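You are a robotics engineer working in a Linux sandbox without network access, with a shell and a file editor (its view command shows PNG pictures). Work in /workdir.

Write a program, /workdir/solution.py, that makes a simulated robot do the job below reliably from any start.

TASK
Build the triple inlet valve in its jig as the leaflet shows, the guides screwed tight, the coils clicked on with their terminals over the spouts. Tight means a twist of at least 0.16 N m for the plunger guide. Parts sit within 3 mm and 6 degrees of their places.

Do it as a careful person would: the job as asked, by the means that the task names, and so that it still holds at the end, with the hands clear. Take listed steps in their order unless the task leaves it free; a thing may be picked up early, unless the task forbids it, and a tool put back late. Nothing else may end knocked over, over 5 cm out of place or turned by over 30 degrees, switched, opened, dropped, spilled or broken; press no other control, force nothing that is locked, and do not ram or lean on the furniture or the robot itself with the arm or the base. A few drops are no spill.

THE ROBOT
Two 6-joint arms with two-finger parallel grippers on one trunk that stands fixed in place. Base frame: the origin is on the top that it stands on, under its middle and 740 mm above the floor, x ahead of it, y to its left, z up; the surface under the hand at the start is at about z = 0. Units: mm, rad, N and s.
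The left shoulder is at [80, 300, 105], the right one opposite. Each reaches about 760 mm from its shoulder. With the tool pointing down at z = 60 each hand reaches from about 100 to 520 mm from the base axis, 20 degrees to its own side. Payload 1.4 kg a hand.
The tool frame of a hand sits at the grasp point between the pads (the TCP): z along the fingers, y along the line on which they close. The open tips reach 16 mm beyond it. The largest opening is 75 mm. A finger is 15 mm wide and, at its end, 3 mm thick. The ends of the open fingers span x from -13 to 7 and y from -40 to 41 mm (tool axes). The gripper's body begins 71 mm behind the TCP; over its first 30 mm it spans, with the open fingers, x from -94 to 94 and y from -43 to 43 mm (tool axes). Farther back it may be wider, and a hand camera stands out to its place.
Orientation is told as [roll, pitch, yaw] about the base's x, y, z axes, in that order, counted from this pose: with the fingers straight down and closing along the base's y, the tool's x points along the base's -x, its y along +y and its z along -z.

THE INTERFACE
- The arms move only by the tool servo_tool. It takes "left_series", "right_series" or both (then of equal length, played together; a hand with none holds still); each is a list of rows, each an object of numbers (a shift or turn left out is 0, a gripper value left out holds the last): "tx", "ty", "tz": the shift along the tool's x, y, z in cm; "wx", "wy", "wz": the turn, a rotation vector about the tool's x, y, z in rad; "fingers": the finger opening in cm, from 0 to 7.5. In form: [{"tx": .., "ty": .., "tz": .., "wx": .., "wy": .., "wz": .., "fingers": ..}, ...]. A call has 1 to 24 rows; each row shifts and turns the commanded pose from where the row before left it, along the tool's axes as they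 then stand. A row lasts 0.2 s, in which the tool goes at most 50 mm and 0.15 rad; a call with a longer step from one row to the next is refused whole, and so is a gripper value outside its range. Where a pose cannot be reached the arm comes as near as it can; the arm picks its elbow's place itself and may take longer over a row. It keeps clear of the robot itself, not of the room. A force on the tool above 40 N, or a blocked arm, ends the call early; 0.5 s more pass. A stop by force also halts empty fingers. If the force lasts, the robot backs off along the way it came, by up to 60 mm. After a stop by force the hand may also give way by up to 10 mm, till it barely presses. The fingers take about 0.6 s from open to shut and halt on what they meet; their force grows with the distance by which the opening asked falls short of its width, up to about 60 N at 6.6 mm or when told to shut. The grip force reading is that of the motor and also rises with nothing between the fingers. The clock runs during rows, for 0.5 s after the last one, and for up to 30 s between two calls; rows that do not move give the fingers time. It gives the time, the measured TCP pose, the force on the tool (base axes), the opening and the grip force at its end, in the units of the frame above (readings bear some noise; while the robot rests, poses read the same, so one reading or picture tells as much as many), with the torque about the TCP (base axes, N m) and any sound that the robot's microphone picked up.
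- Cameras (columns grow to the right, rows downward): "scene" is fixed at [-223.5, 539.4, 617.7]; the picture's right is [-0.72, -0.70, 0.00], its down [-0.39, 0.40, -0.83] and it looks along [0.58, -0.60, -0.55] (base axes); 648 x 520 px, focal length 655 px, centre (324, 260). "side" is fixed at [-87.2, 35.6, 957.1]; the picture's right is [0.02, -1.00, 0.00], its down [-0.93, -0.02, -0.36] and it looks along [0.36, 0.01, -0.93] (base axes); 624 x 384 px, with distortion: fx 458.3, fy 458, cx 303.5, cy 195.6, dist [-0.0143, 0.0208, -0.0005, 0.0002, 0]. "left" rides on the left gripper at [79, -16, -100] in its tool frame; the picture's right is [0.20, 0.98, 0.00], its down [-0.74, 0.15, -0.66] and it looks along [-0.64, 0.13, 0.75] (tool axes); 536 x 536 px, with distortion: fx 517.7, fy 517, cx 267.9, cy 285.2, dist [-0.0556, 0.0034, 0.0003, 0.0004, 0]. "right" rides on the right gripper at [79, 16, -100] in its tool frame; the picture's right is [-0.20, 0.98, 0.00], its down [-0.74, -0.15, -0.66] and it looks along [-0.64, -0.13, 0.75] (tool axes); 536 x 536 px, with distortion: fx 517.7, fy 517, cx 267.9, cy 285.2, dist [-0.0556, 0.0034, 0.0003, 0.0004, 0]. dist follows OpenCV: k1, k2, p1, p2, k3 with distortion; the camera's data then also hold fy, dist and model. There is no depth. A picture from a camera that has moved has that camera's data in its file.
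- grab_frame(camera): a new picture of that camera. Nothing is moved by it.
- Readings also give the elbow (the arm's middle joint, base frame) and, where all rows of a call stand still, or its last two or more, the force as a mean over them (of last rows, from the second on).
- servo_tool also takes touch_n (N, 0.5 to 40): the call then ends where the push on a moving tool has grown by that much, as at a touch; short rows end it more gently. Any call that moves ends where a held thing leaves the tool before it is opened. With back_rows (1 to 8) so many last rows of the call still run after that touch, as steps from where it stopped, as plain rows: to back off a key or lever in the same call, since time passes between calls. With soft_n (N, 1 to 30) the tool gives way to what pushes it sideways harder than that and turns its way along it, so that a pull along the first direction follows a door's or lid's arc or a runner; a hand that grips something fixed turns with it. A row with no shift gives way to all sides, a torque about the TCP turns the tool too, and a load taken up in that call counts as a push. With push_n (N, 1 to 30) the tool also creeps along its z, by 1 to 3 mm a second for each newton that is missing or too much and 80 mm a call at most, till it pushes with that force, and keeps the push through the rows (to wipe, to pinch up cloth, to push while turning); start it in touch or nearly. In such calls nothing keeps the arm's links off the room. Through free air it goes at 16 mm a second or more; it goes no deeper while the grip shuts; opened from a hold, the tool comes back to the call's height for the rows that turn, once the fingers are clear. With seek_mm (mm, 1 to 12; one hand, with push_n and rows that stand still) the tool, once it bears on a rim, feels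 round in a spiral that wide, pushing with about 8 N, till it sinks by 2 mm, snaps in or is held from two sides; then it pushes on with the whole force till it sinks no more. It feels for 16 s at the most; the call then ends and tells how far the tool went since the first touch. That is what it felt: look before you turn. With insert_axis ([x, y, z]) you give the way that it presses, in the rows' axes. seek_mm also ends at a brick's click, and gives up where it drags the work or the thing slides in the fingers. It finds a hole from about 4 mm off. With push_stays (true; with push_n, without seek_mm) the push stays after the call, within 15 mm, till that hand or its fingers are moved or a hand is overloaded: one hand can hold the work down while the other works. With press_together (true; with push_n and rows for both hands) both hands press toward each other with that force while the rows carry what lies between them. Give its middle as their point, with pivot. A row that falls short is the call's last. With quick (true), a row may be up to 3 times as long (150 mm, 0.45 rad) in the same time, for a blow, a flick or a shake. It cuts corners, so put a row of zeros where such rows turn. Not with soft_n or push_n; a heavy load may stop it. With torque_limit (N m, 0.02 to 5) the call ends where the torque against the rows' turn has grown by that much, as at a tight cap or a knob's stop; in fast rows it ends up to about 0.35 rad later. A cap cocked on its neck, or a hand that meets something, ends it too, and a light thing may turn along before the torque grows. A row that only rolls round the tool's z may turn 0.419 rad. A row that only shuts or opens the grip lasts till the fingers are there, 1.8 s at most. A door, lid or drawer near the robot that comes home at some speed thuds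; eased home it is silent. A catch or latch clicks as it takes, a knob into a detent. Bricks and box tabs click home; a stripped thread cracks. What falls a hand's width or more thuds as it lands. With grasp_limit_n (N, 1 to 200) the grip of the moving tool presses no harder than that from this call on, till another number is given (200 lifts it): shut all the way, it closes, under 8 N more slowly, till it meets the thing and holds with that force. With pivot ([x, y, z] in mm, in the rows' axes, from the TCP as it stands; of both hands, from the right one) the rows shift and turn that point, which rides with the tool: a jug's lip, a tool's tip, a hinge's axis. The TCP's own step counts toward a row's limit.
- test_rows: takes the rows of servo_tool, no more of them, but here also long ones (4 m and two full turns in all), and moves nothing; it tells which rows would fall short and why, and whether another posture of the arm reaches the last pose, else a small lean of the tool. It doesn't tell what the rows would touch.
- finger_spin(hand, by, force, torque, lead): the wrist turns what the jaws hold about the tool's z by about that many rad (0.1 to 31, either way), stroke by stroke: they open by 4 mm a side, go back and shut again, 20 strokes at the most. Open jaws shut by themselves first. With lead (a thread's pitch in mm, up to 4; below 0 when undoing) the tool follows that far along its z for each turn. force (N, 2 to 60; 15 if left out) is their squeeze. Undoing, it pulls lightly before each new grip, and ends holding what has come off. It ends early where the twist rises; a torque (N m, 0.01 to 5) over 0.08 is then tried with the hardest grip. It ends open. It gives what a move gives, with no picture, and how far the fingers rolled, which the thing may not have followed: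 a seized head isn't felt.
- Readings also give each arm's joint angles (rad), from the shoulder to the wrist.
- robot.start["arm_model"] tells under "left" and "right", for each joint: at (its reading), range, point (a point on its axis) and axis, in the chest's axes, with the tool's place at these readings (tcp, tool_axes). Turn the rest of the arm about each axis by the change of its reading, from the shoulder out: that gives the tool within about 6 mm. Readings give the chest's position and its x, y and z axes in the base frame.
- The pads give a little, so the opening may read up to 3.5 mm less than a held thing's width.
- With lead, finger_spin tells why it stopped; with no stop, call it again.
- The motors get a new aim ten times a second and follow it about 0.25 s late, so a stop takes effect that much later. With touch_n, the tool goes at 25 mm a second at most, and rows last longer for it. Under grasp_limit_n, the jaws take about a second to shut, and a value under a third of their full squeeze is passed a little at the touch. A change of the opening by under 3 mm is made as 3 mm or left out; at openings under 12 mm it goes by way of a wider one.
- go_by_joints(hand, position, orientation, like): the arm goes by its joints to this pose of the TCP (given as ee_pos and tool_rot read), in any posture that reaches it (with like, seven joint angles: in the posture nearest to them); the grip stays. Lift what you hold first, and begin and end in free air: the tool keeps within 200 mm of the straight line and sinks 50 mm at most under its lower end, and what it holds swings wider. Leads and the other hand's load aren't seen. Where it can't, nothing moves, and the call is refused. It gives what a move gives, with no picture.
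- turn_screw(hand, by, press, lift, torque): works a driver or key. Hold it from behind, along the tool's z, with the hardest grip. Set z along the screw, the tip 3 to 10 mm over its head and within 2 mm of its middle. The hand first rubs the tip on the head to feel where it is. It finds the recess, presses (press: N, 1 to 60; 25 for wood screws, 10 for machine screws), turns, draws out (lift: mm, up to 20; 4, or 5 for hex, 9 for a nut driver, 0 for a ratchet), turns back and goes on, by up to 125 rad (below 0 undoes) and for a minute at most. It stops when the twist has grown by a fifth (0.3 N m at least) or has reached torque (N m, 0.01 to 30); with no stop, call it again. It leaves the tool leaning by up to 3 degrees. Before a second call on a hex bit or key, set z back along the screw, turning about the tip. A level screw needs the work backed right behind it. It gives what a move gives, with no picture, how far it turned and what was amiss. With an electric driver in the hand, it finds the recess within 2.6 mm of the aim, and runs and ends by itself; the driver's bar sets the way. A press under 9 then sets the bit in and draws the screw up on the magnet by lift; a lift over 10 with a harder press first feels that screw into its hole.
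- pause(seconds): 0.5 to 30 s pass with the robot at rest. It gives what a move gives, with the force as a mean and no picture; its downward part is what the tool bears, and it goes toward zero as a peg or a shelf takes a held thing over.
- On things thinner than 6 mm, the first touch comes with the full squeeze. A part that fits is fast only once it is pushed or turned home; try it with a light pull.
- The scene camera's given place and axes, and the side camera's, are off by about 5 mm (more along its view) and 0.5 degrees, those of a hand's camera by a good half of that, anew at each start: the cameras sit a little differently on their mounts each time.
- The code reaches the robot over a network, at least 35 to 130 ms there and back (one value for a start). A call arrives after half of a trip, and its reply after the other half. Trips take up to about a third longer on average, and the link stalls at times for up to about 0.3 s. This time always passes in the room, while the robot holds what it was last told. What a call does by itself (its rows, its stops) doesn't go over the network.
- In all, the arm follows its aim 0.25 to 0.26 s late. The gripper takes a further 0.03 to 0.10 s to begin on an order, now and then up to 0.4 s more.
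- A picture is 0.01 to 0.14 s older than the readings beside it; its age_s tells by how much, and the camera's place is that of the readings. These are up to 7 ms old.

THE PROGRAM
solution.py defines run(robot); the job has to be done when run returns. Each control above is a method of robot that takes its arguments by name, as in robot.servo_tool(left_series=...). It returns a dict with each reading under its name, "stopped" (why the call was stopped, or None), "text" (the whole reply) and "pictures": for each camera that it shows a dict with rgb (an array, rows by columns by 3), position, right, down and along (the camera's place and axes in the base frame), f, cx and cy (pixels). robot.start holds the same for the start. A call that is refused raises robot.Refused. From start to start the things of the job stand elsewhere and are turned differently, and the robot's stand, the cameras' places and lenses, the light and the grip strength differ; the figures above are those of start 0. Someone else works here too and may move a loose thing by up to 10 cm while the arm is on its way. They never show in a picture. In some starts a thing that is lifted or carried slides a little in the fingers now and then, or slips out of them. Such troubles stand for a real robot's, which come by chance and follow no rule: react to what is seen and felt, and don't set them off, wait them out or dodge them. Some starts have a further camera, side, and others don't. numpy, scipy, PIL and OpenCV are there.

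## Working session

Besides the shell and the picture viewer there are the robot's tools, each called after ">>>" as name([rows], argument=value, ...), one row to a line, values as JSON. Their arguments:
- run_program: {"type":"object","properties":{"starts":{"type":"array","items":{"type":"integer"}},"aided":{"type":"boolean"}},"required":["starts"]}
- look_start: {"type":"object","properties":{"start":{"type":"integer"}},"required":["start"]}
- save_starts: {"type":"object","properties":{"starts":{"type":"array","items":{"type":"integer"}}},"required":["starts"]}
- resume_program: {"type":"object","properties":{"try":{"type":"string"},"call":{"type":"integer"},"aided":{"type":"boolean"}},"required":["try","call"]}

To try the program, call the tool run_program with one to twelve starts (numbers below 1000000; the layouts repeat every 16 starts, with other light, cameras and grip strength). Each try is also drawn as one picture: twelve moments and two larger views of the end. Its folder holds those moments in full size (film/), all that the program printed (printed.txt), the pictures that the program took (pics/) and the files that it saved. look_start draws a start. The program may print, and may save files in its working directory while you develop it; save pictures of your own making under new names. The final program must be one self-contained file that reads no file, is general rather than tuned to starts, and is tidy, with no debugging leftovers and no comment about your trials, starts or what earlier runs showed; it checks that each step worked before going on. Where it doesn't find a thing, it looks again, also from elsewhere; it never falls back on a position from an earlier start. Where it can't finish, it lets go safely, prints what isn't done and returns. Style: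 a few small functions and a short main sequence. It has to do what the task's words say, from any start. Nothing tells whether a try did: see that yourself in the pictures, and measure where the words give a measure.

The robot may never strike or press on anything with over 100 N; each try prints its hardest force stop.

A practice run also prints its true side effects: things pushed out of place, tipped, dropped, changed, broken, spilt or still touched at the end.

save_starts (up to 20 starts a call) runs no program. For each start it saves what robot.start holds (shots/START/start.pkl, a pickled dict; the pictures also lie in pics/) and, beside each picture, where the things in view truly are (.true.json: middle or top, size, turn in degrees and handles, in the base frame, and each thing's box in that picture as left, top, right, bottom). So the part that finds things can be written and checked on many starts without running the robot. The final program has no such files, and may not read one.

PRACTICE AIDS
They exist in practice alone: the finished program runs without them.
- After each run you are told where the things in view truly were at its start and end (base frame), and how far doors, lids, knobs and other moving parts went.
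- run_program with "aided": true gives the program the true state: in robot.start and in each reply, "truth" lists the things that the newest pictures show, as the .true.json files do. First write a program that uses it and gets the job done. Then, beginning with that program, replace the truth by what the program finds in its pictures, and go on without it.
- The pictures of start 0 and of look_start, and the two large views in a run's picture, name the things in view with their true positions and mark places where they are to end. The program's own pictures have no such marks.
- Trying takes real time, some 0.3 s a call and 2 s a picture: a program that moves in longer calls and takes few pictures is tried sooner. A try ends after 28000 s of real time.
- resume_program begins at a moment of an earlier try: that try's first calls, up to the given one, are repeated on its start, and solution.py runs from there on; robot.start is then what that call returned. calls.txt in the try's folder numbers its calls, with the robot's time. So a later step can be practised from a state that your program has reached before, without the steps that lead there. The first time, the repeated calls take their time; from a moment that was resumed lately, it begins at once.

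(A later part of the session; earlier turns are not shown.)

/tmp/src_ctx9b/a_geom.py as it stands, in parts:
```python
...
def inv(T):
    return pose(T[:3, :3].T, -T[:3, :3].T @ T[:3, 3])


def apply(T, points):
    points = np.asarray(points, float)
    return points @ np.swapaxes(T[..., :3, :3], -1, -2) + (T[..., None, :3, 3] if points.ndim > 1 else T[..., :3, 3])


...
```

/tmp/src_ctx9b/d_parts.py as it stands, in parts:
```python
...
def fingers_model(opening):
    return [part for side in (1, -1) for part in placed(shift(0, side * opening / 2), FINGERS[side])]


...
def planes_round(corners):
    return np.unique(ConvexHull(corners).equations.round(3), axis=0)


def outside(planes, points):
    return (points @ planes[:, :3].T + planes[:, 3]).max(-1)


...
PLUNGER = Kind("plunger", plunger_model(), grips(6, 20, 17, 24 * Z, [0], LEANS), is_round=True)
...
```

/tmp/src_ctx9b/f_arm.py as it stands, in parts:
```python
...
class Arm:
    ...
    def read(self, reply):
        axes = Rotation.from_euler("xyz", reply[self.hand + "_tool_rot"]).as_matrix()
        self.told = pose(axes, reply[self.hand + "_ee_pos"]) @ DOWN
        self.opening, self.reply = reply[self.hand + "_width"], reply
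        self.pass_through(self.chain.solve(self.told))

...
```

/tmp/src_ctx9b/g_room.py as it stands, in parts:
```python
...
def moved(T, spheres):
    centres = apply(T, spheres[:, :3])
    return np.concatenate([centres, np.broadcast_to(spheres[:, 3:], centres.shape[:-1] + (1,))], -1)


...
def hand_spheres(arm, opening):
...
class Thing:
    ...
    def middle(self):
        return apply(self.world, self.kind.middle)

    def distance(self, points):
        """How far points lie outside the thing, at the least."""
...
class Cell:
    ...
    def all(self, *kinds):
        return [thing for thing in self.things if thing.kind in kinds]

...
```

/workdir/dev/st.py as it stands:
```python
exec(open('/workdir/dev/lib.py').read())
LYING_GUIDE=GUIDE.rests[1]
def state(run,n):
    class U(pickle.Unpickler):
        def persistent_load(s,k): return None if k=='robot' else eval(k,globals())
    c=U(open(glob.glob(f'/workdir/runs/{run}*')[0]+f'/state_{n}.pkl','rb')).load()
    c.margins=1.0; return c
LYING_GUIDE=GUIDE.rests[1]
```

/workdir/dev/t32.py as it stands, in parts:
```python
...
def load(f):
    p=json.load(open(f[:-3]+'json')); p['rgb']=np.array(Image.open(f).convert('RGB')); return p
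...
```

```bash
cd /workdir; sed -n '1135,1180p' runs/047_start451/log.txt | cut -c1-150; sed -n '776,916p' runs/047_start451/log.txt | grep -v "test_rows ok\|see jig\|see valve\|offset" | cut -c1-130 | head -90; ls runs/047_start451/pics | wc -l; ls runs/047_start451/film
```

```text
[ 781  1967s]      swing [55. 55.] True tq [-0.05, -0.07, 0.04] F [5.6, 4.8, 1.5] 0.0
[ 782  1969s]      swing [53. 53.] True tq [-0.03, 0.02, 0.08] F [5.2, 4.2, 4.3] 0.0
[ 783  1971s]      swing [50. 50.] True tq [-0.01, -0.07, 0.05] F [3.4, 2.0, 0.2] 0.0
[ 784  1973s]      swing [48. 48.] True tq [-0.06, -0.04, 0.05] F [4.9, 4.5, 3.1] 0.0
[ 785  1976s]      swing [45. 45.] True tq [-0.01, 0.03, 0.05] F [5.8, 3.7, 2.4] 0.0
[ 786  1978s]      swing [43. 43.] True tq [-0.03, 0.01, 0.08] F [3.8, 4.4, 2.8] 0.0
[ 787  1981s]      swing [40. 40.] True tq [-0.05, -0.08, 0.04] F [4.4, 3.5, 1.8] 0.0
[ 788  1983s]      swing [38. 38.] True tq [-0.07, -0.04, 0.05] F [4.9, 4.0, 3.0] 0.0
[ 789  1986s]      swing [35. 35.] True tq [0.01, -0.02, 0.03] F [4.4, 3.2, 2.5] 0.0
[ 790  1989s]      swing [33. 33.] True tq [-0.03, -0.01, 0.06] F [5.2, 2.9, 1.7] 0.0
[ 791  1991s]      swing [30. 30.] True tq [-0.04, 0.03, 0.06] F [4.9, 3.8, 1.9] 0.0
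[ 792  1993s]      swing [28. 28.] True tq [-0.06, -0.05, 0.06] F [0.9, 1.1, 0.8] 0.0
[ 793  1995s]      swing [25. 25.] True tq [-0.08, 0.01, 0.07] F [4.7, 3.5, 4.6] 0.0
[ 794  1997s]      swing [23. 23.] True tq [-0.1, -0.02, 0.06] F [5.5, 3.8, 1.9] 0.0
[ 795  1999s]      swing [20. 20.] True tq [0.0, -0.05, 0.05] F [5.1, 2.8, 3.3] 0.0
[ 796  2001s]      swing [18. 18.] True tq [-0.02, -0.03, 0.06] F [4.7, 3.4, 1.4] 0.0
[ 797  2003s]      swing [15. 15.] True tq [-0.06, -0.03, 0.07] F [5.8, 2.9, 1.7] 0.0
[ 798  2005s]      swing [13. 13.] True tq [-0.02, -0.01, 0.06] F [5.3, 3.3, 2.1] 0.0
[ 799  2008s]      swing [10. 10.] True tq [-0.01, -0.09, 0.06] F [2.3, 0.8, 0.5] 0.0
[ 800  2010s]      swing [8. 8.] True tq [-0.02, -0.05, 0.06] F [3.3, 2.7, 1.3] 0.0
[ 801  2011s]      swing [5. 5.] True tq [-0.11, -0.04, 0.04] F [5.1, 3.0, 2.0] 0.0
[ 802  2014s]    fingers 29.5 -> 28.8 0.1 crept [ 8.07 10.41  1.8 ]
[ 804  2024s]     swing [  5. 195.] True tq [0.04, 0.05, -0.02] F [2.1, 3.1, 0.1] 29.0
[ 804  2024s]  close_on right plunger guide@[301. -47.  60.] 1.1
[ 805  2025s]     see jig ok s=0.79  (1.1 -1.3 -0.3 -0.2 -0.1 -0.2)
[ 805  2025s]     see valve bod ok s=0.48  (-0.3 -1.2 -0.1 0.0 0.2 0.2)
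[ 805  2026s]     see plunger g ok s=0.61  (0.5 -1.3 0.9 0.1 -0.1 0.0)
[ 809  2030s]     settle (-3.7 -0.6 2.2 -0.1 0.6 0.3) -> (-0.6 -0.5 -0.2 -0.6 0.0 -0.1) 4
[ 810  2032s]     fingers 0 -> 20.0 31.3 crept [0.18 0.93 0.51]
[ 810  2032s]     offset [ 0.35 54.77 26.07] yaw -30.1
[ 811  2035s]     >> servo_tool {'torque_limit': 0.15} stopped in row 3 (right hand): the torque grew by the amount asked; the commanded pose is now t
[ 811  2035s]     swing [195. -30.] False tq [-0.03, -0.07, -0.02] F [-0.4, 1.7, -0.7] 20.0
[ 811  2035s]  tighten right plunger guide@[300. -48.  60.]
[ 812  2038s]      swing [192. 192.] True tq [-0.15, -0.01, 0.23] F [-1.3, -2.7, 0.6] 19.8
[ 813  2041s]      swing [190. 190.] True tq [0.05, -0.08, 0.53] F [-1.0, -3.8, -0.3] 19.8
[ 814  2043s]    fingers 29.5 -> 29.9 0.1 crept [0.14 0.23 0.32]
[ 815  2046s]    glide [300. -48. 121.] err (1.6 -1.6 0.2 -0.1 -0.1 -0.0) F [0.4, 0.3, -1.5]
[ 815  2046s] confirm right plunger guide@[301. -48.  60.]
[ 816  2048s]    see jig ok s=0.83  (-0.9 1.3 -0.1 0.1 0.1 0.1)
[ 816  2048s]    see valve bod ok s=0.55  (0.5 0.4 -0.1 -0.0 -0.0 -0.4)
[ 816  2048s]    see plunger g ok s=0.55  (0.7 0.8 0.7 0.2 -0.1 -0.0)
[ 816  2048s]     offset [-0.13  0.07  0.01] yaw -29.8
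[ 816  2048s] STEP fit_coil (-55.0,)
[ 816  2048s] CHECKPOINT fit_coil
[ 816  2048s] find_parts
[ 816  2048s] fetch coil@[ 252. -348.   12.]
[ 532  1194s] STEP fit_guide (0.0,)
[ 532  1194s] CHECKPOINT fit_guide
[ 532  1194s] find_parts
[ 532  1194s] fetch plunger guide@[311.  94.  26.]
[ 532  1194s]  pick right plunger guide@[311.  94.  26.]
[ 532  1194s]   reach_for right plunger guide@[311.  94.  26.]
[ 533  1196s]      fingers 35.5 -> 35.8 0.0 crept [ 1.    0.77 -0.34]
[ 536  1202s]      see plunger g ok s=0.53  (-0.6 0.4 0.5 -0.0 -0.0 0.0)
[ 537  1204s]      glide [308.  95.  74.] err (-0.6 -1.7 -3.4 -0.3 0.1 -0.2) F [1.5, 1.0, 0.0]
[ 538  1205s]      see plunger g ok s=0.55  (-0.5 0.8 0.2 0.1 -0.1 0.0)
[ 539  1207s]      glide [308.  95.  33.] err (0.4 -1.2 -2.0 -0.2 0.1 -0.2) F [2.0, 0.1, 1.9]
[ 539  1207s]   close_on right plunger guide@[310.  94.  26.]
[ 540  1208s]      see plunger g ok s=0.55  (0.6 0.5 0.1 -0.3 -0.0 0.1)
[ 543  1213s]      settle (-0.1 -1.8 -1.9 0.0 0.2 -0.3) -> (0.6 -0.2 0.1 0.3 -0.0 0.2) 3
[ 544  1215s]      fingers 0 -> 19.3 31.2 crept [0.01 0.04 0.03]
[ 545  1220s]     glide [309.  95.  88.] err (-0.6 0.8 -0.7 0.2 -0.1 0.0) F [-1.3, -4.4, -2.4]
[ 546  1222s]     see plunger g* ok s=0.63  (1.9 -0.5 0.1 0.3 0.8 0.1)
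[ 546  1222s] insert right 35
[ 549  1230s]    see plunger g* ok s=0.64  (0.3 -0.3 1.0 -0.0 0.1 -0.0)
[ 549  1230s]    see diaphragm ok s=0.65  (1.3 0.6 3.2 0.0 0.0 -0.0)
[ 549  1230s]    see plunger out of view
[ 550  1233s]    glide [298. -99. 113.] err (-0.4 -0.8 -1.1 0.2 -0.0 -0.0) F [0.0, 0.5, 1.4]
[ 551  1235s]    see plunger g* ok s=0.65  (0.2 -0.2 0.8 -0.0 0.0 -0.0)
[ 551  1235s]    see diaphragm ok s=0.75  (0.7 0.1 1.4 -0.0 0.0 -0.0)
[ 551  1235s]    see plunger out of view
[ 552  1238s]    settle (-0.5 -0.8 0.6 0.1 0.1 -0.1) -> (0.1 -0.2 0.8 0.0 0.2 1.1) 1
[ 553  1239s]    see plunger g* ok s=0.65  (0.2 -0.2 0.7 -0.0 -0.0 -0.0)
[ 553  1239s]    see diaphragm ok s=0.77  (0.5 0.0 1.1 -0.0 0.0 -0.0)
[ 553  1239s]    see plunger out of view
[ 554  1243s]    glide [298. -99. 106.] err (0.0 0.1 0.7 0.0 0.1 -0.0) F [1.2, 0.1, 0.6]
[ 555  1245s]    glide [298. -99.  98.] err (-0.4 -0.3 0.5 0.1 0.1 -0.0) F [1.4, -0.6, 1.6]
[ 556  1248s]    glide [298. -99.  90.] err (-0.8 0.0 -0.3 -0.0 0.2 -0.1) F [-0.2, -0.7, 0.9]
[ 557  1250s]    glide [298. -99.  82.] err (-1.5 -0.4 -1.8 -0.3 0.4 -0.1) F [0.1, 0.7, 0.7]
[ 558  1255s]    glide [298. -99.  74.] err (-0.9 0.4 0.1 0.2 -0.0 -0.0) F [1.4, 1.2, 0.5]
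[ 559  1256s]    see plunger g* ok s=0.64  (0.2 -0.0 0.3 0.2 -0.3 -0.1)
[ 559  1257s]    see diaphragm out of view
[ 559  1257s]    see plunger out of view
[ 559  1257s] let_go right 54.6
[ 560  1260s]    fingers 29.5 -> 29.9 0.0 crept [0.17 0.13 0.09]
[ 561  1262s]    glide [297. -99. 129.] err (-0.0 1.2 0.3 0.3 -0.2 0.1) F [-1.2, -1.6, -1.9]
[ 561  1262s] confirm right plunger guide@[ 300. -102.   66.]
[ 562  1264s]    see diaphragm out of view
[ 562  1264s]    see plunger out of view
[ 562  1264s]    see plunger g ok s=0.68  (0.3 -0.5 0.2 -0.1 -0.0 0.0)
[ 562  1264s] STEP screw_guide (0.0,)
[ 562  1264s] CHECKPOINT screw_guide
[ 562  1264s] find_parts
[ 562  1264s] screw_on plunger guide@[ 300. -102.   66.] valve body@[ 299. -102.   25.]
[ 562  1264s]  reach_for right plunger guide@[ 300. -102.   66.]
[ 563  1266s]     fingers 35.5 -> 35.8 0.0 crept [-0.04 -0.05  0.1 ]
[ 566  1270s]     see plunger g ok s=0.62  (-0.0 0.1 -0.4 -0.1 -0.0 0.0)
[ 567  1271s]     glide [ 300. -102.  113.] err (-0.6 -0.6 -0.2 -0.2 0.1 -0.0) F [-0.4, -0.1, 2.1]
[ 568  1273s]     see plunger g ok s=0.62  (-0.1 0.1 -0.7 -0.1 0.0 0.0)
[ 569  1275s]     glide [ 300. -102.   73.] err (0.7 -0.4 0.1 -0.2 0.0 -0.1) F [-0.6, 0.6, 0.7]
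[ 570  1276s]    fingers 29.5 -> 29.9 0.0 crept [-0.05 -0.04  0.3 ]
[ 571  1278s]     swing [135. 195.] True tq [0.03, 0.04, 0.0] F [2.1, 2.0, 1.1] 29.9
[ 571  1278s]  close_on right plunger guide@[ 300. -102.   66.] 1.1
[ 572  1280s]     see plunger g ok s=0.64  (0.1 -0.0 0.2 -0.1 -0.1 0.0)
[ 572  1280s]     settle (0.2 0.3 0.8 -0.2 -0.2 -0.3) -> (0.2 0.3 0.8 -0.2 -0.2 -0.3) 0
[ 573  1282s]     fingers 0 -> 20.0 31.4 crept [-0.15 -0.16 -0.24]
[ 576  1310s]     swing [195. -45.] True tq [-0.05, 0.09, 0.06] F [2.9, 1.6, 2.1] 20.0
[ 577  1312s]    fingers 29.5 -> 30.1 0.0 crept [ 0.34  0.21 -0.09]
[ 580  1322s]     swing [-45. 195.] True tq [0.0, 0.04, -0.02] F [1.6, 3.2, 0.1] 30.1
[ 580  1322s]  close_on right plunger guide@[ 300. -102.   65.] 1.1
[ 581  1324s]     see plunger g ok s=0.62  (0.3 0.2 0.1 -0.0 -0.1 0.0)
[ 581  1324s]     settle (0.2 0.1 1.0 0.1 -0.1 -0.4) -> (0.2 0.1 1.0 0.1 -0.1 -0.4) 0
[ 582  1328s]     fingers 0 -> 19.1 30.0 crept [-0.05 -0.06 -0.22]
[ 585  1362s]     swing [195. -45.] True tq [-0.06, 0.08, 0.1] F [2.0, 0.6, 1.5] 19.1
[ 586  1364s]    fingers 29.5 -> 30.1 0.0 crept [ 0.39 -0.44  0.1 ]
[ 589  1373s]     swing [-44. 195.] True tq [-0.01, -0.01, -0.07] F [1.4, 2.7, 1.2] 30.1
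[ 589  1373s]  close_on right plunger guide@[ 301. -102.   63.] 1.1
[ 590  1376s]     see plunger g ok s=0.58  (-0.2 0.5 0.1 0.0 -0.1 0.0)
[ 590  1376s]     settle (0.9 -0.2 1.0 0.1 -0.0 -0.2) -> (0.9 -0.2 1.0 0.1 -0.0 -0.2) 0
[ 591  1378s]     fingers 0 -> 19.8 30.7 crept [ 0.21  0.06 -0.12]
[ 594  1409s]     swing [195. -45.] True tq [-0.09, 0.08, 0.08] F [2.8, 1.9, 1.2] 19.6
[ 595  1412s]    fingers 29.5 -> 29.7 0.0 crept [0.14 0.09 0.  ]
[ 598  1421s]     swing [-44. 195.] True tq [0.0, 0.02, -0.05] F [1.2, 2.0, 0.0] 29.7
[ 598  1421s]  close_on right plunger guide@[ 301. -102.   62.] 1.1
[ 599  1423s]     see plunger g ok s=0.62  (0.2 -0.2 0.0 0.0 0.0 -0.0)
[ 602  1426s]     settle (0.8 1.4 1.8 0.1 -0.1 -0.3) -> (-0.9 -0.0 -0.4 -0.6 0.4 -0.1) 3
[ 603  1428s]     fingers 0 -> 20.2 31.8 crept [0.16 0.26 0.06]
[ 606  1455s]     swing [195. -45.] True tq [-0.08, 0.03, 0.06] F [3.6, 1.2, 1.7] 20.2
[ 607  1456s]    fingers 29.5 -> 30.1 0.0 crept [ 0.05  0.03 -0.2 ]
[ 610  1465s]     swing [-44. 195.] True tq [0.0, 0.01, -0.03] F [1.6, 3.0, 0.6] 30.1
[ 610  1465s]  close_on right plunger guide@[ 301. -102.   61.] 1.1
[ 611  1466s]     see plunger g ok s=0.60  (-0.2 0.4 0.0 0.0 -0.0 0.0)
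[ 613  1469s]     settle (2.8 -1.0 1.3 -0.0 -0.2 -0.1) -> (-0.1 0.3 0.5 0.4 0.7 -0.0) 2
[ 614  1472s]     fingers 0 -> 19.1 30.4 crept [-0.01 -0.01 -0.11]
[ 616  1491s]     >> servo_tool {'torque_limit': 0.15} stopped in row 7 (right hand): the torque grew by the amount asked; the com
[ 616  1491s]     swing [195. -45.] False tq [0.0, 0.07, 0.0] F [0.2, 0.5, 0.5] 18.9
450
00_0s.png
01_31s.png
02_83s.png
03_160s.png
04_260s.png
05_400s.png
06_584s.png
07_726s.png
08_898s.png
09_1173s.png
10_1455s.png
11_1723s.png
```

View /workdir/runs/047_start451/film.png

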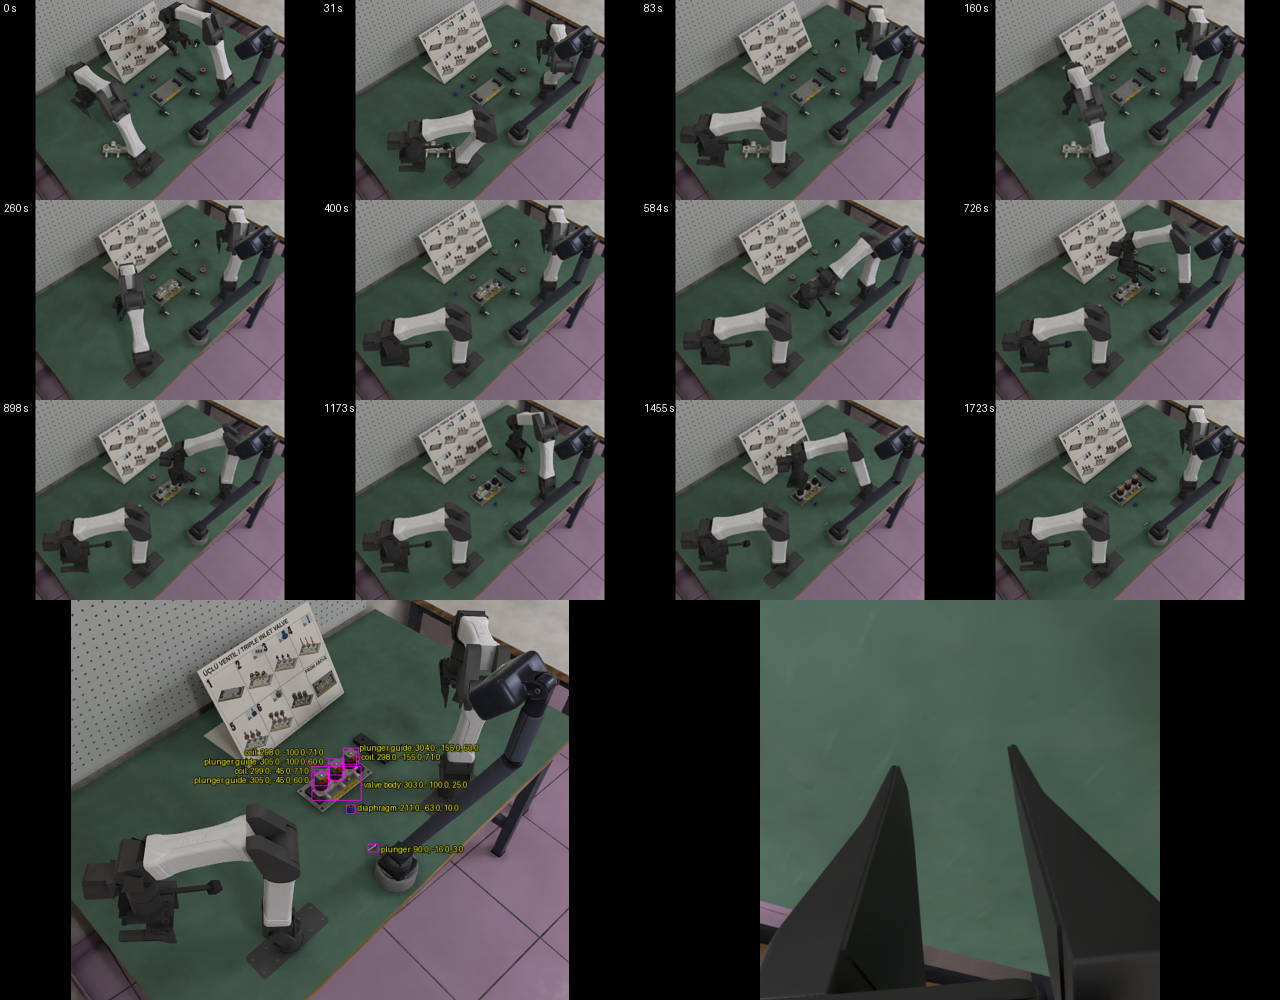

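```bash
cd /workdir; ls runs/047_start451/pics | sed -n '1,400p' | grep png | tr '\n' ' ' | cut -c1-3000; echo; awk 'NR>=545 && NR<=700 && NR%8==0' runs/047_start451/calls.txt | cut -c1-80; ls runs/047_start451/o | tail -5; cat dev/ov.py
```

```text
000_left.png 000_right.png 000_scene.png 000_side.png 001_scene.png 002_side.png 005_left.png 009_right.png 010_scene.png 011_side.png 015_left.png 019_right.png 020_scene.png 021_side.png 024_left.png 028_right.png 029_scene.png 030_side.png 040_left.png 044_left.png 048_left.png 054_left.png 056_left.png 063_right.png 066_right.png 070_right.png 073_right.png 075_right.png 078_right.png 080_right.png 083_right.png 085_right.png 088_right.png 090_right.png 093_right.png 097_right.png 1002_right.png 100_left.png 103_left.png 108_right.png 111_right.png 118_left.png 121_left.png 124_left.png 128_left.png 132_left.png 134_left.png 144_left.png 154_left.png 157_left.png 162_left.png 166_left.png 170_left.png 173_left.png 175_left.png 180_left.png 184_left.png 186_left.png 191_left.png 201_left.png 210_left.png 220_left.png 223_left.png 230_right.png 233_right.png 235_right.png 239_right.png 242_right.png 244_right.png 250_right.png 252_right.png 261_right.png 273_right.png 276_right.png 281_left.png 283_left.png 285_left.png 291_left.png 295_left.png 297_left.png 302_left.png 304_left.png 307_left.png 310_left.png 315_right.png 317_right.png 319_right.png 322_right.png 325_right.png 327_right.png 334_right.png 336_right.png 339_right.png 342_right.png 346_right.png 348_right.png 350_right.png 356_right.png 359_right.png 361_right.png 369_right.png 372_right.png 376_right.png 380_right.png 382_right.png 384_right.png 387_right.png 390_right.png 392_right.png 397_right.png 400_right.png 403_right.png 410_right.png 413_right.png 416_right.png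 421_right.png 424_right.png 432_right.png 440_left.png 445_right.png 447_right.png 449_right.png 453_right.png 461_right.png 472_right.png 474_right.png 477_right.png 480_right.png 483_right.png 485_right.png 488_right.png 493_right.png 502_right.png 504_right.png 506_right.png 511_right.png 512_right.png 513_right.png 521_right.png 524_right.png 527_right.png 530_right.png 534_right.png 544_right.png 554_right.png 564_right.png 574_right.png 585_right.png 589_right.png 591_right.png 593_right.png 600_right.png 603_right.png 605_right.png 607_right.png 613_right.png 616_right.png 620_right.png 622_right.png 626_right.png 636_right.png 645_right.png 655_right.png 668_right.png 681_right.png 688_right.png 691_right.png 694_right.png 700_right.png 702_right.png 711_right.png 713_right.png 715_right.png 720_right.png 726_right.png 737_right.png 739_right.png 741_right.png 746_right.png 749_right.png 751_right.png 754_right.png 760_right.png 763_right.png 769_left.png 771_left.png 775_left.png 785_left.png 794_left.png 803_left.png 811_left.png 828_right.png 830_right.png 834_right.png 867_right.png 879_right.png 883_right.png 885_right.png 887_right.png 890_right.png 

552 956.9 s servo_tool
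560 969.9 s servo_tool
568 981.3 s grab_frame
576 1005.6 s servo_tool
584 1036.6 s servo_tool
592 1063.2 s servo_tool
600 1085.6 s servo_tool
608 1112.4 s servo_tool
616 1133.2 s servo_tool
624 1145.2 s grab_frame
632 1154.3 s test_rows
640 1162.6 s servo_tool
648 1176.1 s servo_tool
656 1190.9 s servo_tool
664 1199.9 s test_rows
672 1213.1 s servo_tool
680 1228.2 s servo_tool
688 1241.4 s servo_tool
696 1252.2 s servo_tool
0924.pkl
0929.jpg
0929.pkl
0937.jpg
0937.pkl
import sys,cv2,numpy as np,glob
sys.path.insert(0,'/workdir/dev'); from mont import mont
d=glob.glob(f'/workdir/runs/{sys.argv[1]}*')[0]; crop=int(sys.argv[2]); ims=[]
for n in sys.argv[3:]:
    im=cv2.imread(f'{d}/o/{int(n):04d}.jpg')
    if crop: im=im[400-crop//2:400+crop//2,402-crop//2:402+crop//2]
    im=cv2.resize(im,(480,480),interpolation=cv2.INTER_AREA); cv2.putText(im,n,(4,16),0,.6,(0,255,255),2); ims.append(im)
mont(ims,'/workdir/dev/m.png',min(4,len(ims)) if len(ims)!=6 else 3)
```

```bash
cd /workdir; ls runs/047_start451/o | grep jpg | tr '\n' ' ' | sed 's/.jpg//g' | cut -c450-1000; python3 dev/ov.py 047_start451 0 475 479 531 532 540 549 562 566
```

```text
 0353 0356 0359 0366 0369 0372 0376 0379 0387 0394 0399 0401 0403 0407 0414 0425 0427 0429 0432 0435 0437 0440 0445 0453 0455 0457 0462 0463 0464 0472 0475 0478 0480 0484 0494 0503 0512 0521 0532 0536 0538 0540 0546 0549 0551 0553 0559 0562 0566 0568 0572 0581 0590 0599 0611 0624 0631 0634 0637 0643 0645 0653 0655 0657 0662 0668 0679 0681 0683 0687 0690 0692 0695 0701 0704 0710 0712 0716 0725 0734 0742 0750 0766 0768 0772 0805 0816 0820 0822 0824 0827 0830 0832 0836 0838 0847 0858 0866 0870 0872 0874 0880 0883 0885 0888 0894 0902 0906 0908 0910 [ WARN:0@0.019] global loadsave.cpp:275 findDecoder imread_('/workdir/runs/047_start451/o/0479.jpg'):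 can't open/read file: check file path/integrity
Traceback (most recent call last):
  File "/workdir/dev/ov.py", line 7, in <module>
    im=cv2.resize(im,(480,480),interpolation=cv2.INTER_AREA); cv2.putText(im,n,(4,16),0,.6,(0,255,255),2); ims.append(im)
cv2.error: OpenCV(4.12.0) /io/opencv/modules/imgproc/src/resize.cpp:4208: error: (-215:Assertion failed) !ssize.empty() in function 'resize'
```

```bash
cd /workdir; python3 dev/ov.py 047_start451 0 532 549 562 568 572 581 611 624
```

```text
(no output)
```

View /workdir/dev/m.png

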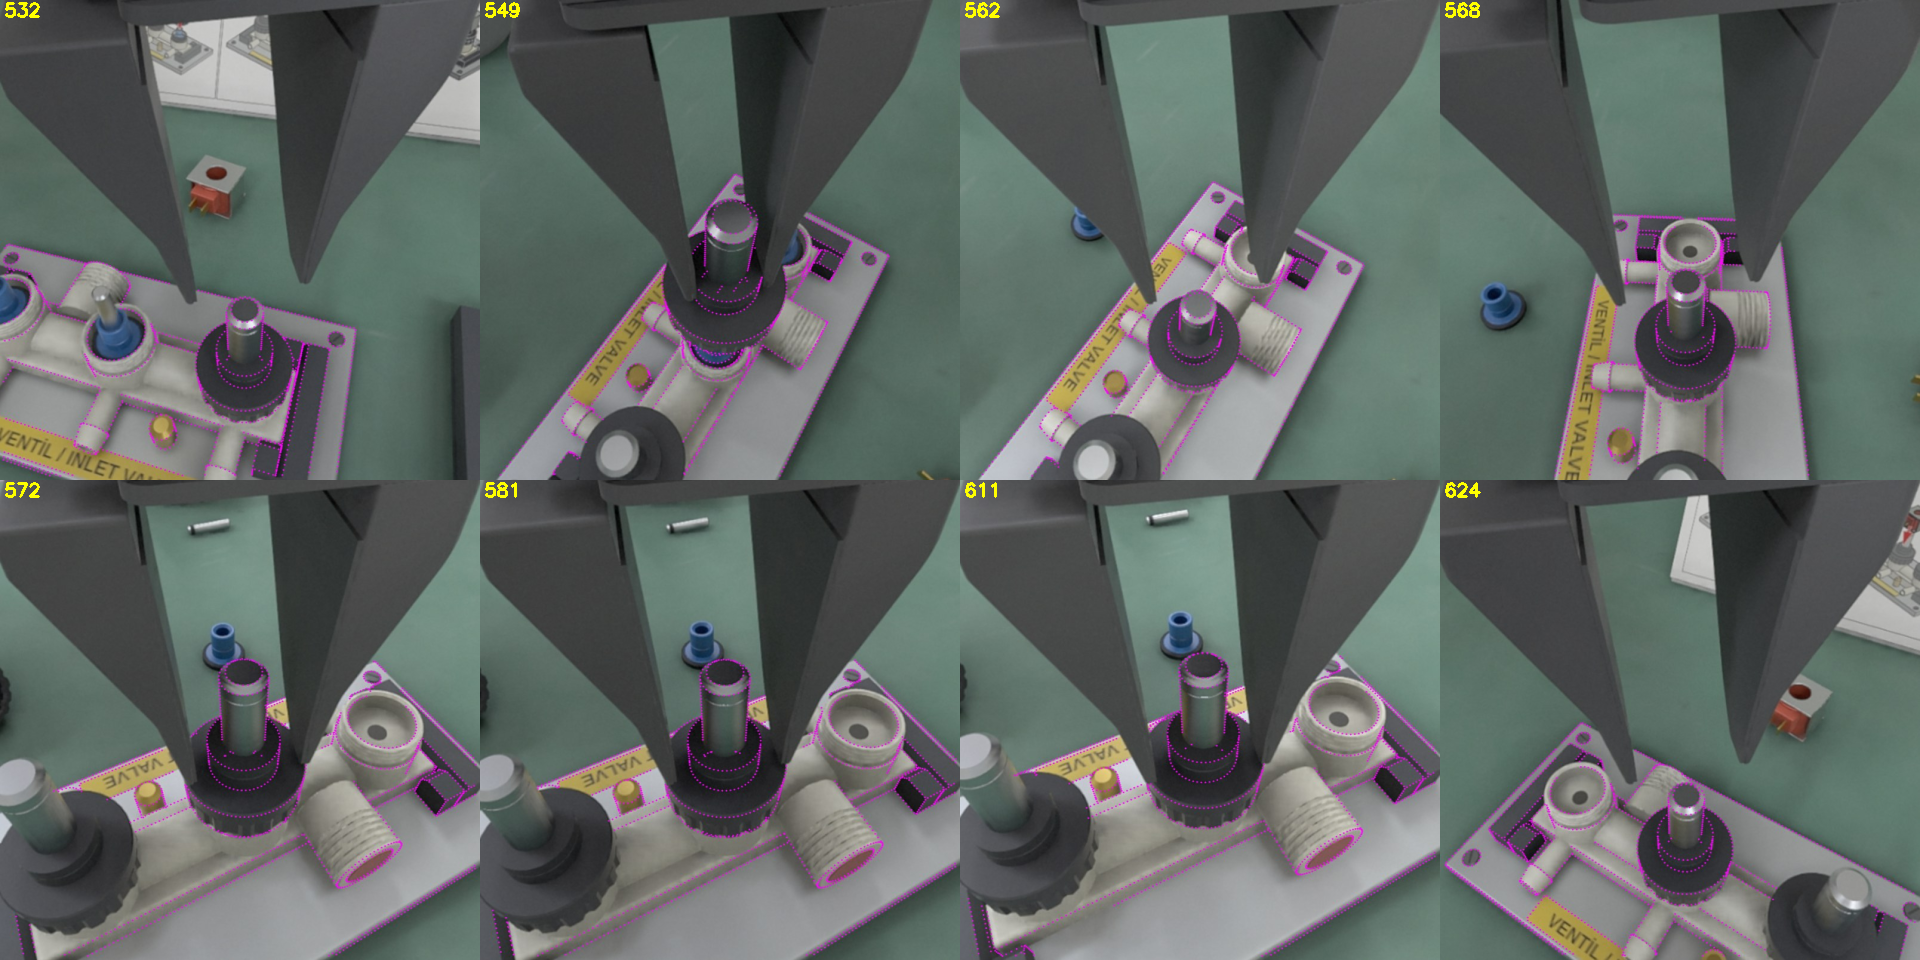

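```bash
cd /workdir; python3 dev/ov.py 047_start451 0 549 551 553 559; sed -n 549,563p runs/047_start451/calls.txt | cut -c1-200; grep -n "^\[ 55[0-9]" runs/047_start451/log.txt | cut -c1-160
```

```text
549 952.7 s grab_frame
550 955.0 s servo_tool
551 955.1 s grab_frame
552 956.9 s servo_tool
553 957.0 s grab_frame
554 959.5 s servo_tool
555 961.5 s servo_tool
556 963.5 s servo_tool
557 965.5 s servo_tool
558 967.4 s servo_tool
559 967.6 s grab_frame
560 969.9 s servo_tool
561 973.1 s servo_tool
562 973.2 s grab_frame
563 975.5 s servo_tool
799:[ 550  1233s]    glide [298. -99. 113.] err (-0.4 -0.8 -1.1 0.2 -0.0 -0.0) F [0.0, 0.5, 1.4]
800:[ 551  1235s]    see plunger g* ok s=0.65  (0.2 -0.2 0.8 -0.0 0.0 -0.0)
801:[ 551  1235s]    see jig ok s=0.92  (0.2 0.1 -0.4 -0.0 -0.0 0.1)
802:[ 551  1235s]    see valve bod ok s=0.59  (-0.0 0.0 -0.2 0.1 -0.0 0.1)
803:[ 551  1235s]    see diaphragm ok s=0.75  (0.7 0.1 1.4 -0.0 0.0 -0.0)
804:[ 551  1235s]    see plunger out of view
805:[ 551  1235s]     offset [-0.49 -0.76 38.1 ] yaw -0.1
806:[ 552  1238s]    settle (-0.5 -0.8 0.6 0.1 0.1 -0.1) -> (0.1 -0.2 0.8 0.0 0.2 1.1) 1
807:[ 553  1239s]    see plunger g* ok s=0.65  (0.2 -0.2 0.7 -0.0 -0.0 -0.0)
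808:[ 553  1239s]    see jig ok s=0.91  (0.0 0.1 -0.1 -0.0 -0.0 0.0)
809:[ 553  1239s]    see valve bod ok s=0.56  (0.0 0.0 -0.0 0.0 -0.0 -0.0)
810:[ 553  1239s]    see diaphragm ok s=0.77  (0.5 0.0 1.1 -0.0 0.0 -0.0)
811:[ 553  1239s]    see plunger out of view
812:[ 553  1239s]     offset [ 0.06 -0.31 38.38] yaw 1.1
813:[ 554  1243s]    glide [298. -99. 106.] err (0.0 0.1 0.7 0.0 0.1 -0.0) F [1.2, 0.1, 0.6]
814:[ 554  1243s]     offset [-0.05  0.1  32.69] yaw -0.0
815:[ 555  1245s]    glide [298. -99.  98.] err (-0.4 -0.3 0.5 0.1 0.1 -0.0) F [1.4, -0.6, 1.6]
816:[ 555  1245s]     offset [-0.52 -0.28 24.48] yaw -0.0
817:[ 556  1248s]    glide [298. -99.  90.] err (-0.8 0.0 -0.3 -0.0 0.2 -0.1) F [-0.2, -0.7, 0.9]
818:[ 556  1248s]     offset [-0.86  0.02 15.73] yaw -0.1
819:[ 557  1250s]    glide [298. -99.  82.] err (-1.5 -0.4 -1.8 -0.3 0.4 -0.1) F [0.1, 0.7, 0.7]
820:[ 557  1250s]     offset [-1.72 -0.58  6.2 ] yaw -0.1
821:[ 558  1255s]    glide [298. -99.  74.] err (-0.9 0.4 0.1 0.2 -0.0 -0.0) F [1.4, 1.2, 0.5]
822:[ 558  1255s]     offset [-0.85  0.49  0.12] yaw -0.0
823:[ 559  1256s]    see plunger g* ok s=0.64  (0.2 -0.0 0.3 0.2 -0.3 -0.1)
824:[ 559  1256s]    see jig ok s=0.88  (-0.1 0.2 -0.0 -0.0 -0.0 0.0)
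825:[ 559  1257s]    see valve bod ok s=0.51  (-0.3 0.6 0.5 0.1 0.0 0.3)
826:[ 559  1257s]    see diaphragm out of view
827:[ 559  1257s]    see plunger out of view
828:[ 559  1257s]     offset [-0.32 -0.4   0.04] yaw -0.5
829:[ 559  1257s] let_go right 54.6
```

View /workdir/dev/m.png

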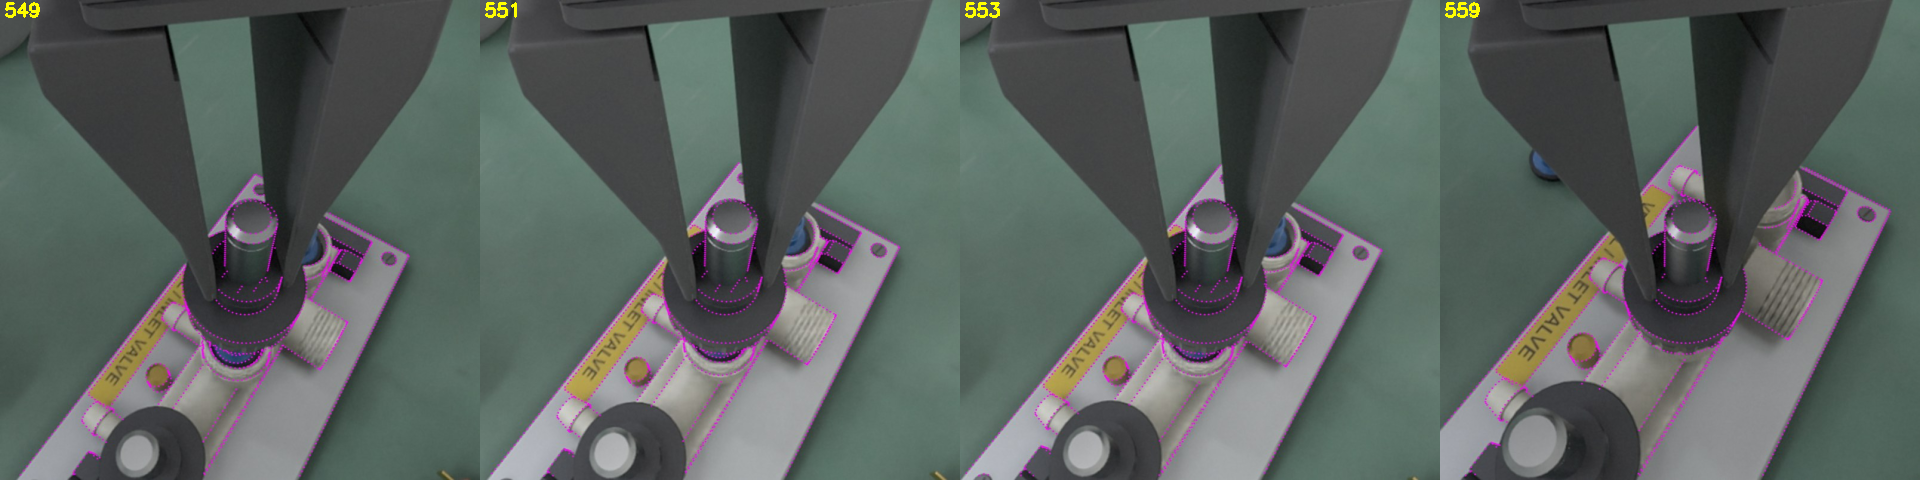

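```bash
cd /workdir; grep -n "pkl" dev/x_log.py dev/x_full.py | cut -c1-220; cat dev/lib.py | head -20; cat src/h_measure.py
```

```text
dev/x_log.py:31:        pickle.dump(dict(pic={**_S['raw'],'rgb':cv2.imencode('.jpg',_S['raw']['rgb'],[1,95])[1]},fits=view.keep,mount=arm.mount,opening=arm.opening,hand=arm.hand,tool=arm.tool),open(f'o/{view.n:04d}.pkl',
dev/x_log.py:89:    try: _P(open(f'state_{_S["n"]}.pkl','wb')).dump(cell); note('CHECKPOINT',tag)
import pickle,glob,sys,json,time
for _f in sorted(glob.glob('/workdir/src/[a-z]_*.py')): exec(compile(open(_f).read(),_f,'exec'))
sys.path.insert(0,'/workdir/dev')
from mont import mont
np.set_printoptions(suppress=True,precision=2,linewidth=170)
def draw(view,parts,T,screens=(),zoom=2,crop=True,size=530,label=''):
    P,px,n,J=view.outline(parts,T,screens,gap=3)
    im=np.uint8(255*(view.rgb[:,:,::-1]/255).clip(0,1)**.7)
    if crop and len(px):
        lo,hi=px.min(0)-15,px.max(0)+15; c=(lo+hi)/2; w=max(hi-lo)
    else: c=np.array(im.shape[1::-1])/2; w=max(im.shape)
    s=size/w; M=np.array([[-s,0,size/2+s*c[0]],[0,-s,size/2+s*c[1]]])
    im=cv2.warpAffine(im,M,(size,size),flags=cv2.INTER_CUBIC)
    for p in px@M[:,:2].T+M[:,2]: cv2.circle(im,tuple(np.int32(p*16)),14,(255,0,255),-1,cv2.LINE_AA,4)
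    cv2.putText(im,label,(4,16),0,.55,(0,255,255),1)
    return im
def tool(r,h): return pose(Rotation.from_euler('xyz',r[h+'_tool_rot']).as_matrix(),r[h+'_ee_pos'])@DOWN
def bundle(build,params,items,free,rounds=(3,2,1.5,1,1,1,1),sig=2.0):
    """items: dict(view,T,prior,cov,screens)"""
    p0=dict(params)
# ---------------------------------------------------------------- measuring with a hand's camera

FIT_NOISE = spread(0.1, 0.1, 0.1, 0.1, 0.1, 0.1)
ON_TABLE = spread(8, 8, 0.2, 0.2, 0.2, 10)
LEAST_SCORE = {JIG: 0.6, RACK: 0.55, LEAFLET: 0.6, BODY: 0.28, PLUNGER: 0.3}


def hand_view(arm):
    view = View(arm.robot.grab_frame(camera=arm.hand)["pictures"][arm.hand])
    view.screened[int(view.project(apply(inv(arm.mount), (8, 0, -58)))[1]):] = 1
    view.pose = arm.tool @ arm.mount
    return view


def fit_mount(arm):
    """Where the camera truly sits, from the open fingers in its picture: score and pose."""
    view, parts, guess = hand_view(arm), fingers_model(arm.opening), inv(arm.mount)
    start = max((slide(view, parts, shift(z=depth) @ guess, 40) for depth in np.arange(-21, 22, 1.5)), key=first)[1]
    cov = adjoint(arm.mount) @ spread(2.5, 2.5, 5, 0.4, 0.4, 0.4) @ adjoint(arm.mount).T
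    fit, _, score = refine(view, parts, start, guess, cov, widths=(5, 4, 3, 2, 1, 1))
    return score, inv(fit)


def screens_for(cell, arm, thing, camera):
    """The solids that may hide a thing, in the camera's frame."""
    found = placed(inv(arm.mount), fingers_model(arm.opening - 1) + fingers_model(arm.opening + 3))
    ray = thing.middle - camera[:3, 3]
    for other in cell.things:
        to = other.middle - camera[:3, 3]
        apart = np.arccos(np.clip(unit(ray) @ unit(to), -1, 1))
        if other is not thing and apart < thing.kind.size / norm(ray) + other.kind.size / norm(to):
            if norm(to) - other.kind.size < norm(ray) + thing.kind.size:
                found += placed(inv(camera) @ other.world, other.parts)
    return found


def extent(view, parts, T, screens):
    """Through how many little squares of the picture a model's edges run; a fit gains nothing by hiding them."""
    return len(np.unique(view.outline(parts, T, screens, gap=3.0)[1] // 6, axis=0))


def fit_model(view, thing, guess, cov, screens):
    """The best fit near a guess: score, change of pose and its covariance. None if the thing is out of view."""
    J = view.outline(thing.parts, guess, screens, gap=10.0)[3]
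    if len(J) < 8:
        return None
    doubt = np.sqrt(np.percentile(np.sum(J @ cov * J, 1), 80))
    starts, widths = [guess], (2.5, 1.5, 1, 1)
    if doubt > 3:
        draws = np.random.default_rng(0).multivariate_normal(np.zeros(6), cov, 10 * (doubt > 8), check_valid="ignore")
        slid = [slide(view, thing.parts, guess @ step(draw), 3 * doubt + 4, screens)
                for draw in (np.zeros(6), *draws, *-draws)]
        starts = [start for _, start in sorted(slid, key=lambda found: -found[0])[:3]]
        widths = (5, 4, 3, 2, 1.5, 1, 1) if doubt > 12 else (3, 2, 1.5, 1, 1)
    fits = []
    for start in starts:
        fit, after, score = refine(view, thing.parts, start, guess, cov, screens, widths)
        change = as_step(inv(guess) @ fit)
        if thing.holder and norm(change[3:]) > 5 * DEG:
            score *= min(1, 1.1 * extent(view, thing.parts, fit, screens) / extent(view, thing.parts, guess, screens))
        fits.append((score * (change @ np.linalg.solve(cov, change) < 30), change, after))
    return max(fits, key=first)


def tempered(before, after, change):
    """The covariance after a fit, with the less trust in it the farther it has moved the pose."""
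    known = np.linalg.inv(before)
    blur = np.linalg.inv(np.linalg.inv(after) - known + 1e-6 * np.eye(6)) + np.diag((0.04 * change) ** 2)
    return np.linalg.inv(np.linalg.inv(blur) + known)


def measure(cell, arm, view, thing, least=0.0):
    """Fits a thing where it is expected in the picture, and learns from it.

    Tells whether it is there, or None if the picture cannot tell."""
    camera, belief = arm.tool @ arm.mount, cell.belief
    guess, screens = inv(camera) @ thing.world, screens_for(cell, arm, thing, camera)
    H = np.zeros((6, len(belief.cov)))
    H[:, thing.slot] = np.eye(6)
    if not thing.holder:
        H[:, arm.slot] = -adjoint(inv(thing.pose) @ arm.tool) @ arm.sensitivity()
    score = 0.0
    for stir, gain in thing.stirs:
        size_error = (0.3 if gain == 1 else 0.12) * (3 if thing.squashed else 1)
        depth = np.r_[inv(guess)[:3, 3] * size_error / thing.kind.size, 0, 0, 0]
        cov = H @ belief.cov @ H.T + stir + FIT_NOISE + np.outer(depth, depth)
        found = fit_model(view, thing, guess, cov, screens)
        if found is None:
            return None
        if found[0] >= gain * score:
            (score, change, after), before, slack = found, cov, stir
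        if score > 0.62:
            break
    if score < (least or LEAST_SCORE.get(thing.kind, 0.4)):
        return False
    belief.cov[np.ix_(thing.slot, thing.slot)] += slack
    belief.learn(H, before, tempered(before, after, change), change)
    return True


def look(cell, arm, *things, least=0.0):
    """Takes a picture and measures the things in it; tells for each whether it was seen."""
    view = hand_view(arm)
    return [measure(cell, arm, view, thing, least * (thing is things[-1])) for thing in things]


def slant(cameras, point):
    """The sine of the angle from the vertical under which cameras see a point."""
    return norm(unit(cameras[..., :3, 3] - point)[..., :2])


def viewpoints(cell, arm, point, ranges, least_slant=0.0):
    """Tool poses that have a point in the free part of the picture, and their costs."""
    sights = arm.mount[:3, 3] + np.outer(ranges, arm.mount[:3, :3] @ unit(np.array([0, -0.2, 1])))
    leans = turns(Y, np.radians([-30, -15, 0, 15, 30, 45]))[:, None] @ turns(X, np.radians([-25, 0, 25]))
    axes = (turns(Z, np.radians(np.arange(0, 360, 24)))[:, None, None] @ DOWN @ leans).reshape(-1, 4, 4)
    tools = np.concatenate([shift(*point) @ axes @ shift(*-sight) for sight in sights])
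    steep = -(tools @ arm.mount)[:, 2, 2]
    costs = pose_costs(cell, arm, tools, arm.opening, margin=28) + 4 * (1 - steep)
    return tools, np.where((steep > 0.5) & (slant(tools @ arm.mount, point) >= least_slant), costs, np.inf)


def go_and_see(cell, point, ranges=(215, 270), least_slant=0.0):
    """Brings either hand's camera to bear on a point, each time a little otherwise; returns the arm."""
    tools, costs = zip(*(viewpoints(cell, arm, point, ranges, least_slant) for arm in cell.arms))
    costs = [cost + 0.5 * norm(arm.solve(some) - arm.q) + 3 * (norm(arm.solve(some) - arm.q) < 0.5)
             + cell.dice.uniform(0, 2, len(cost)) for arm, some, cost in zip(cell.arms, tools, costs)]
    if np.isinf(np.min(costs)):
        raise Unreachable("a place on the table cannot be seen")
    side, which = best(np.array(costs))
    travel(cell, cell.arms[side], cell.arms[side].solve(tools[side][which]))
    return cell.arms[side]


def calibrate(cell, arm, jig):
    """Learns the arm's errors by looking at the jig from postures as unlike as may be."""
    tools, costs = viewpoints(cell, arm, jig.middle, (190, 240))
    postures, seen = arm.solve(tools), 0
    novelty = np.full(len(tools), 3.0)
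    for _ in range(10):
        posture = postures[np.argmin(0.15 * costs - novelty)]
        with contextlib.suppress(Trouble):
            travel(cell, arm, posture)
            seen += bool(look(cell, arm, jig)[0])
        novelty = np.minimum(novelty, norm((postures - posture) * (1.5, 1.5, 1.5, 1, 1.3, 0.6)) * 2)
        if seen == 5:
            return
    raise Trouble("the jig is not seen by the " + arm.hand + " hand")
```

```bash
cd /workdir; cat > dev/t37.py <<'E'
exec(open('/workdir/dev/st.py').read())
c=state('047_start451',532)
d=pickle.load(open('/workdir/runs/047_start451/o/0559.pkl','rb'))
T=d['tool']; print(T.round(2), d['opening'])
a=c.arms[1]
pl=[t for t in c.all(PLUNGER)]
for t in pl: print(t.middle, t.done)
t=max(pl,key=lambda t:t.middle[1])
hs=moved(T,hand_spheres(a,d['opening']))
g=t.distance(hs[:,:3])-hs[:,3]; i=g.argmin(); print('sphere gap',g.min(),hs[i],hand_spheres(a,d['opening'])[i])
top=apply(t.pose,30.1*Z); print('top in tool frame',apply(inv(T),top))
for solid,at in fingers_model(d['opening']):
    pts=apply(inv(T@at)@t.pose,PLUNGER.corners); print(outside(planes_round(solid.corners),pts).min())
E
python3 dev/t37.py
```

```text
[[  0.68  -0.72   0.13 296.8 ]
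 [ -0.71  -0.69  -0.13 -99.1 ]
 [  0.19  -0.    -0.98  73.89]
 [  0.     0.     0.     1.  ]] 18.9
[299.98 -47.75  59.05] True
[ 299.9  -102.53   59.14] True
sphere gap 19.08490726267341 [288.65 -71.33  80.23   4.  ] [-24.   -13.45 -11.     4.  ]
top in tool frame [-34.16 -37.88  -6.6 ]
44.015926845456306
43.09560467932986
47.09420715797809
23.281908140662697
23.481059283038224
40.99639669864577
```

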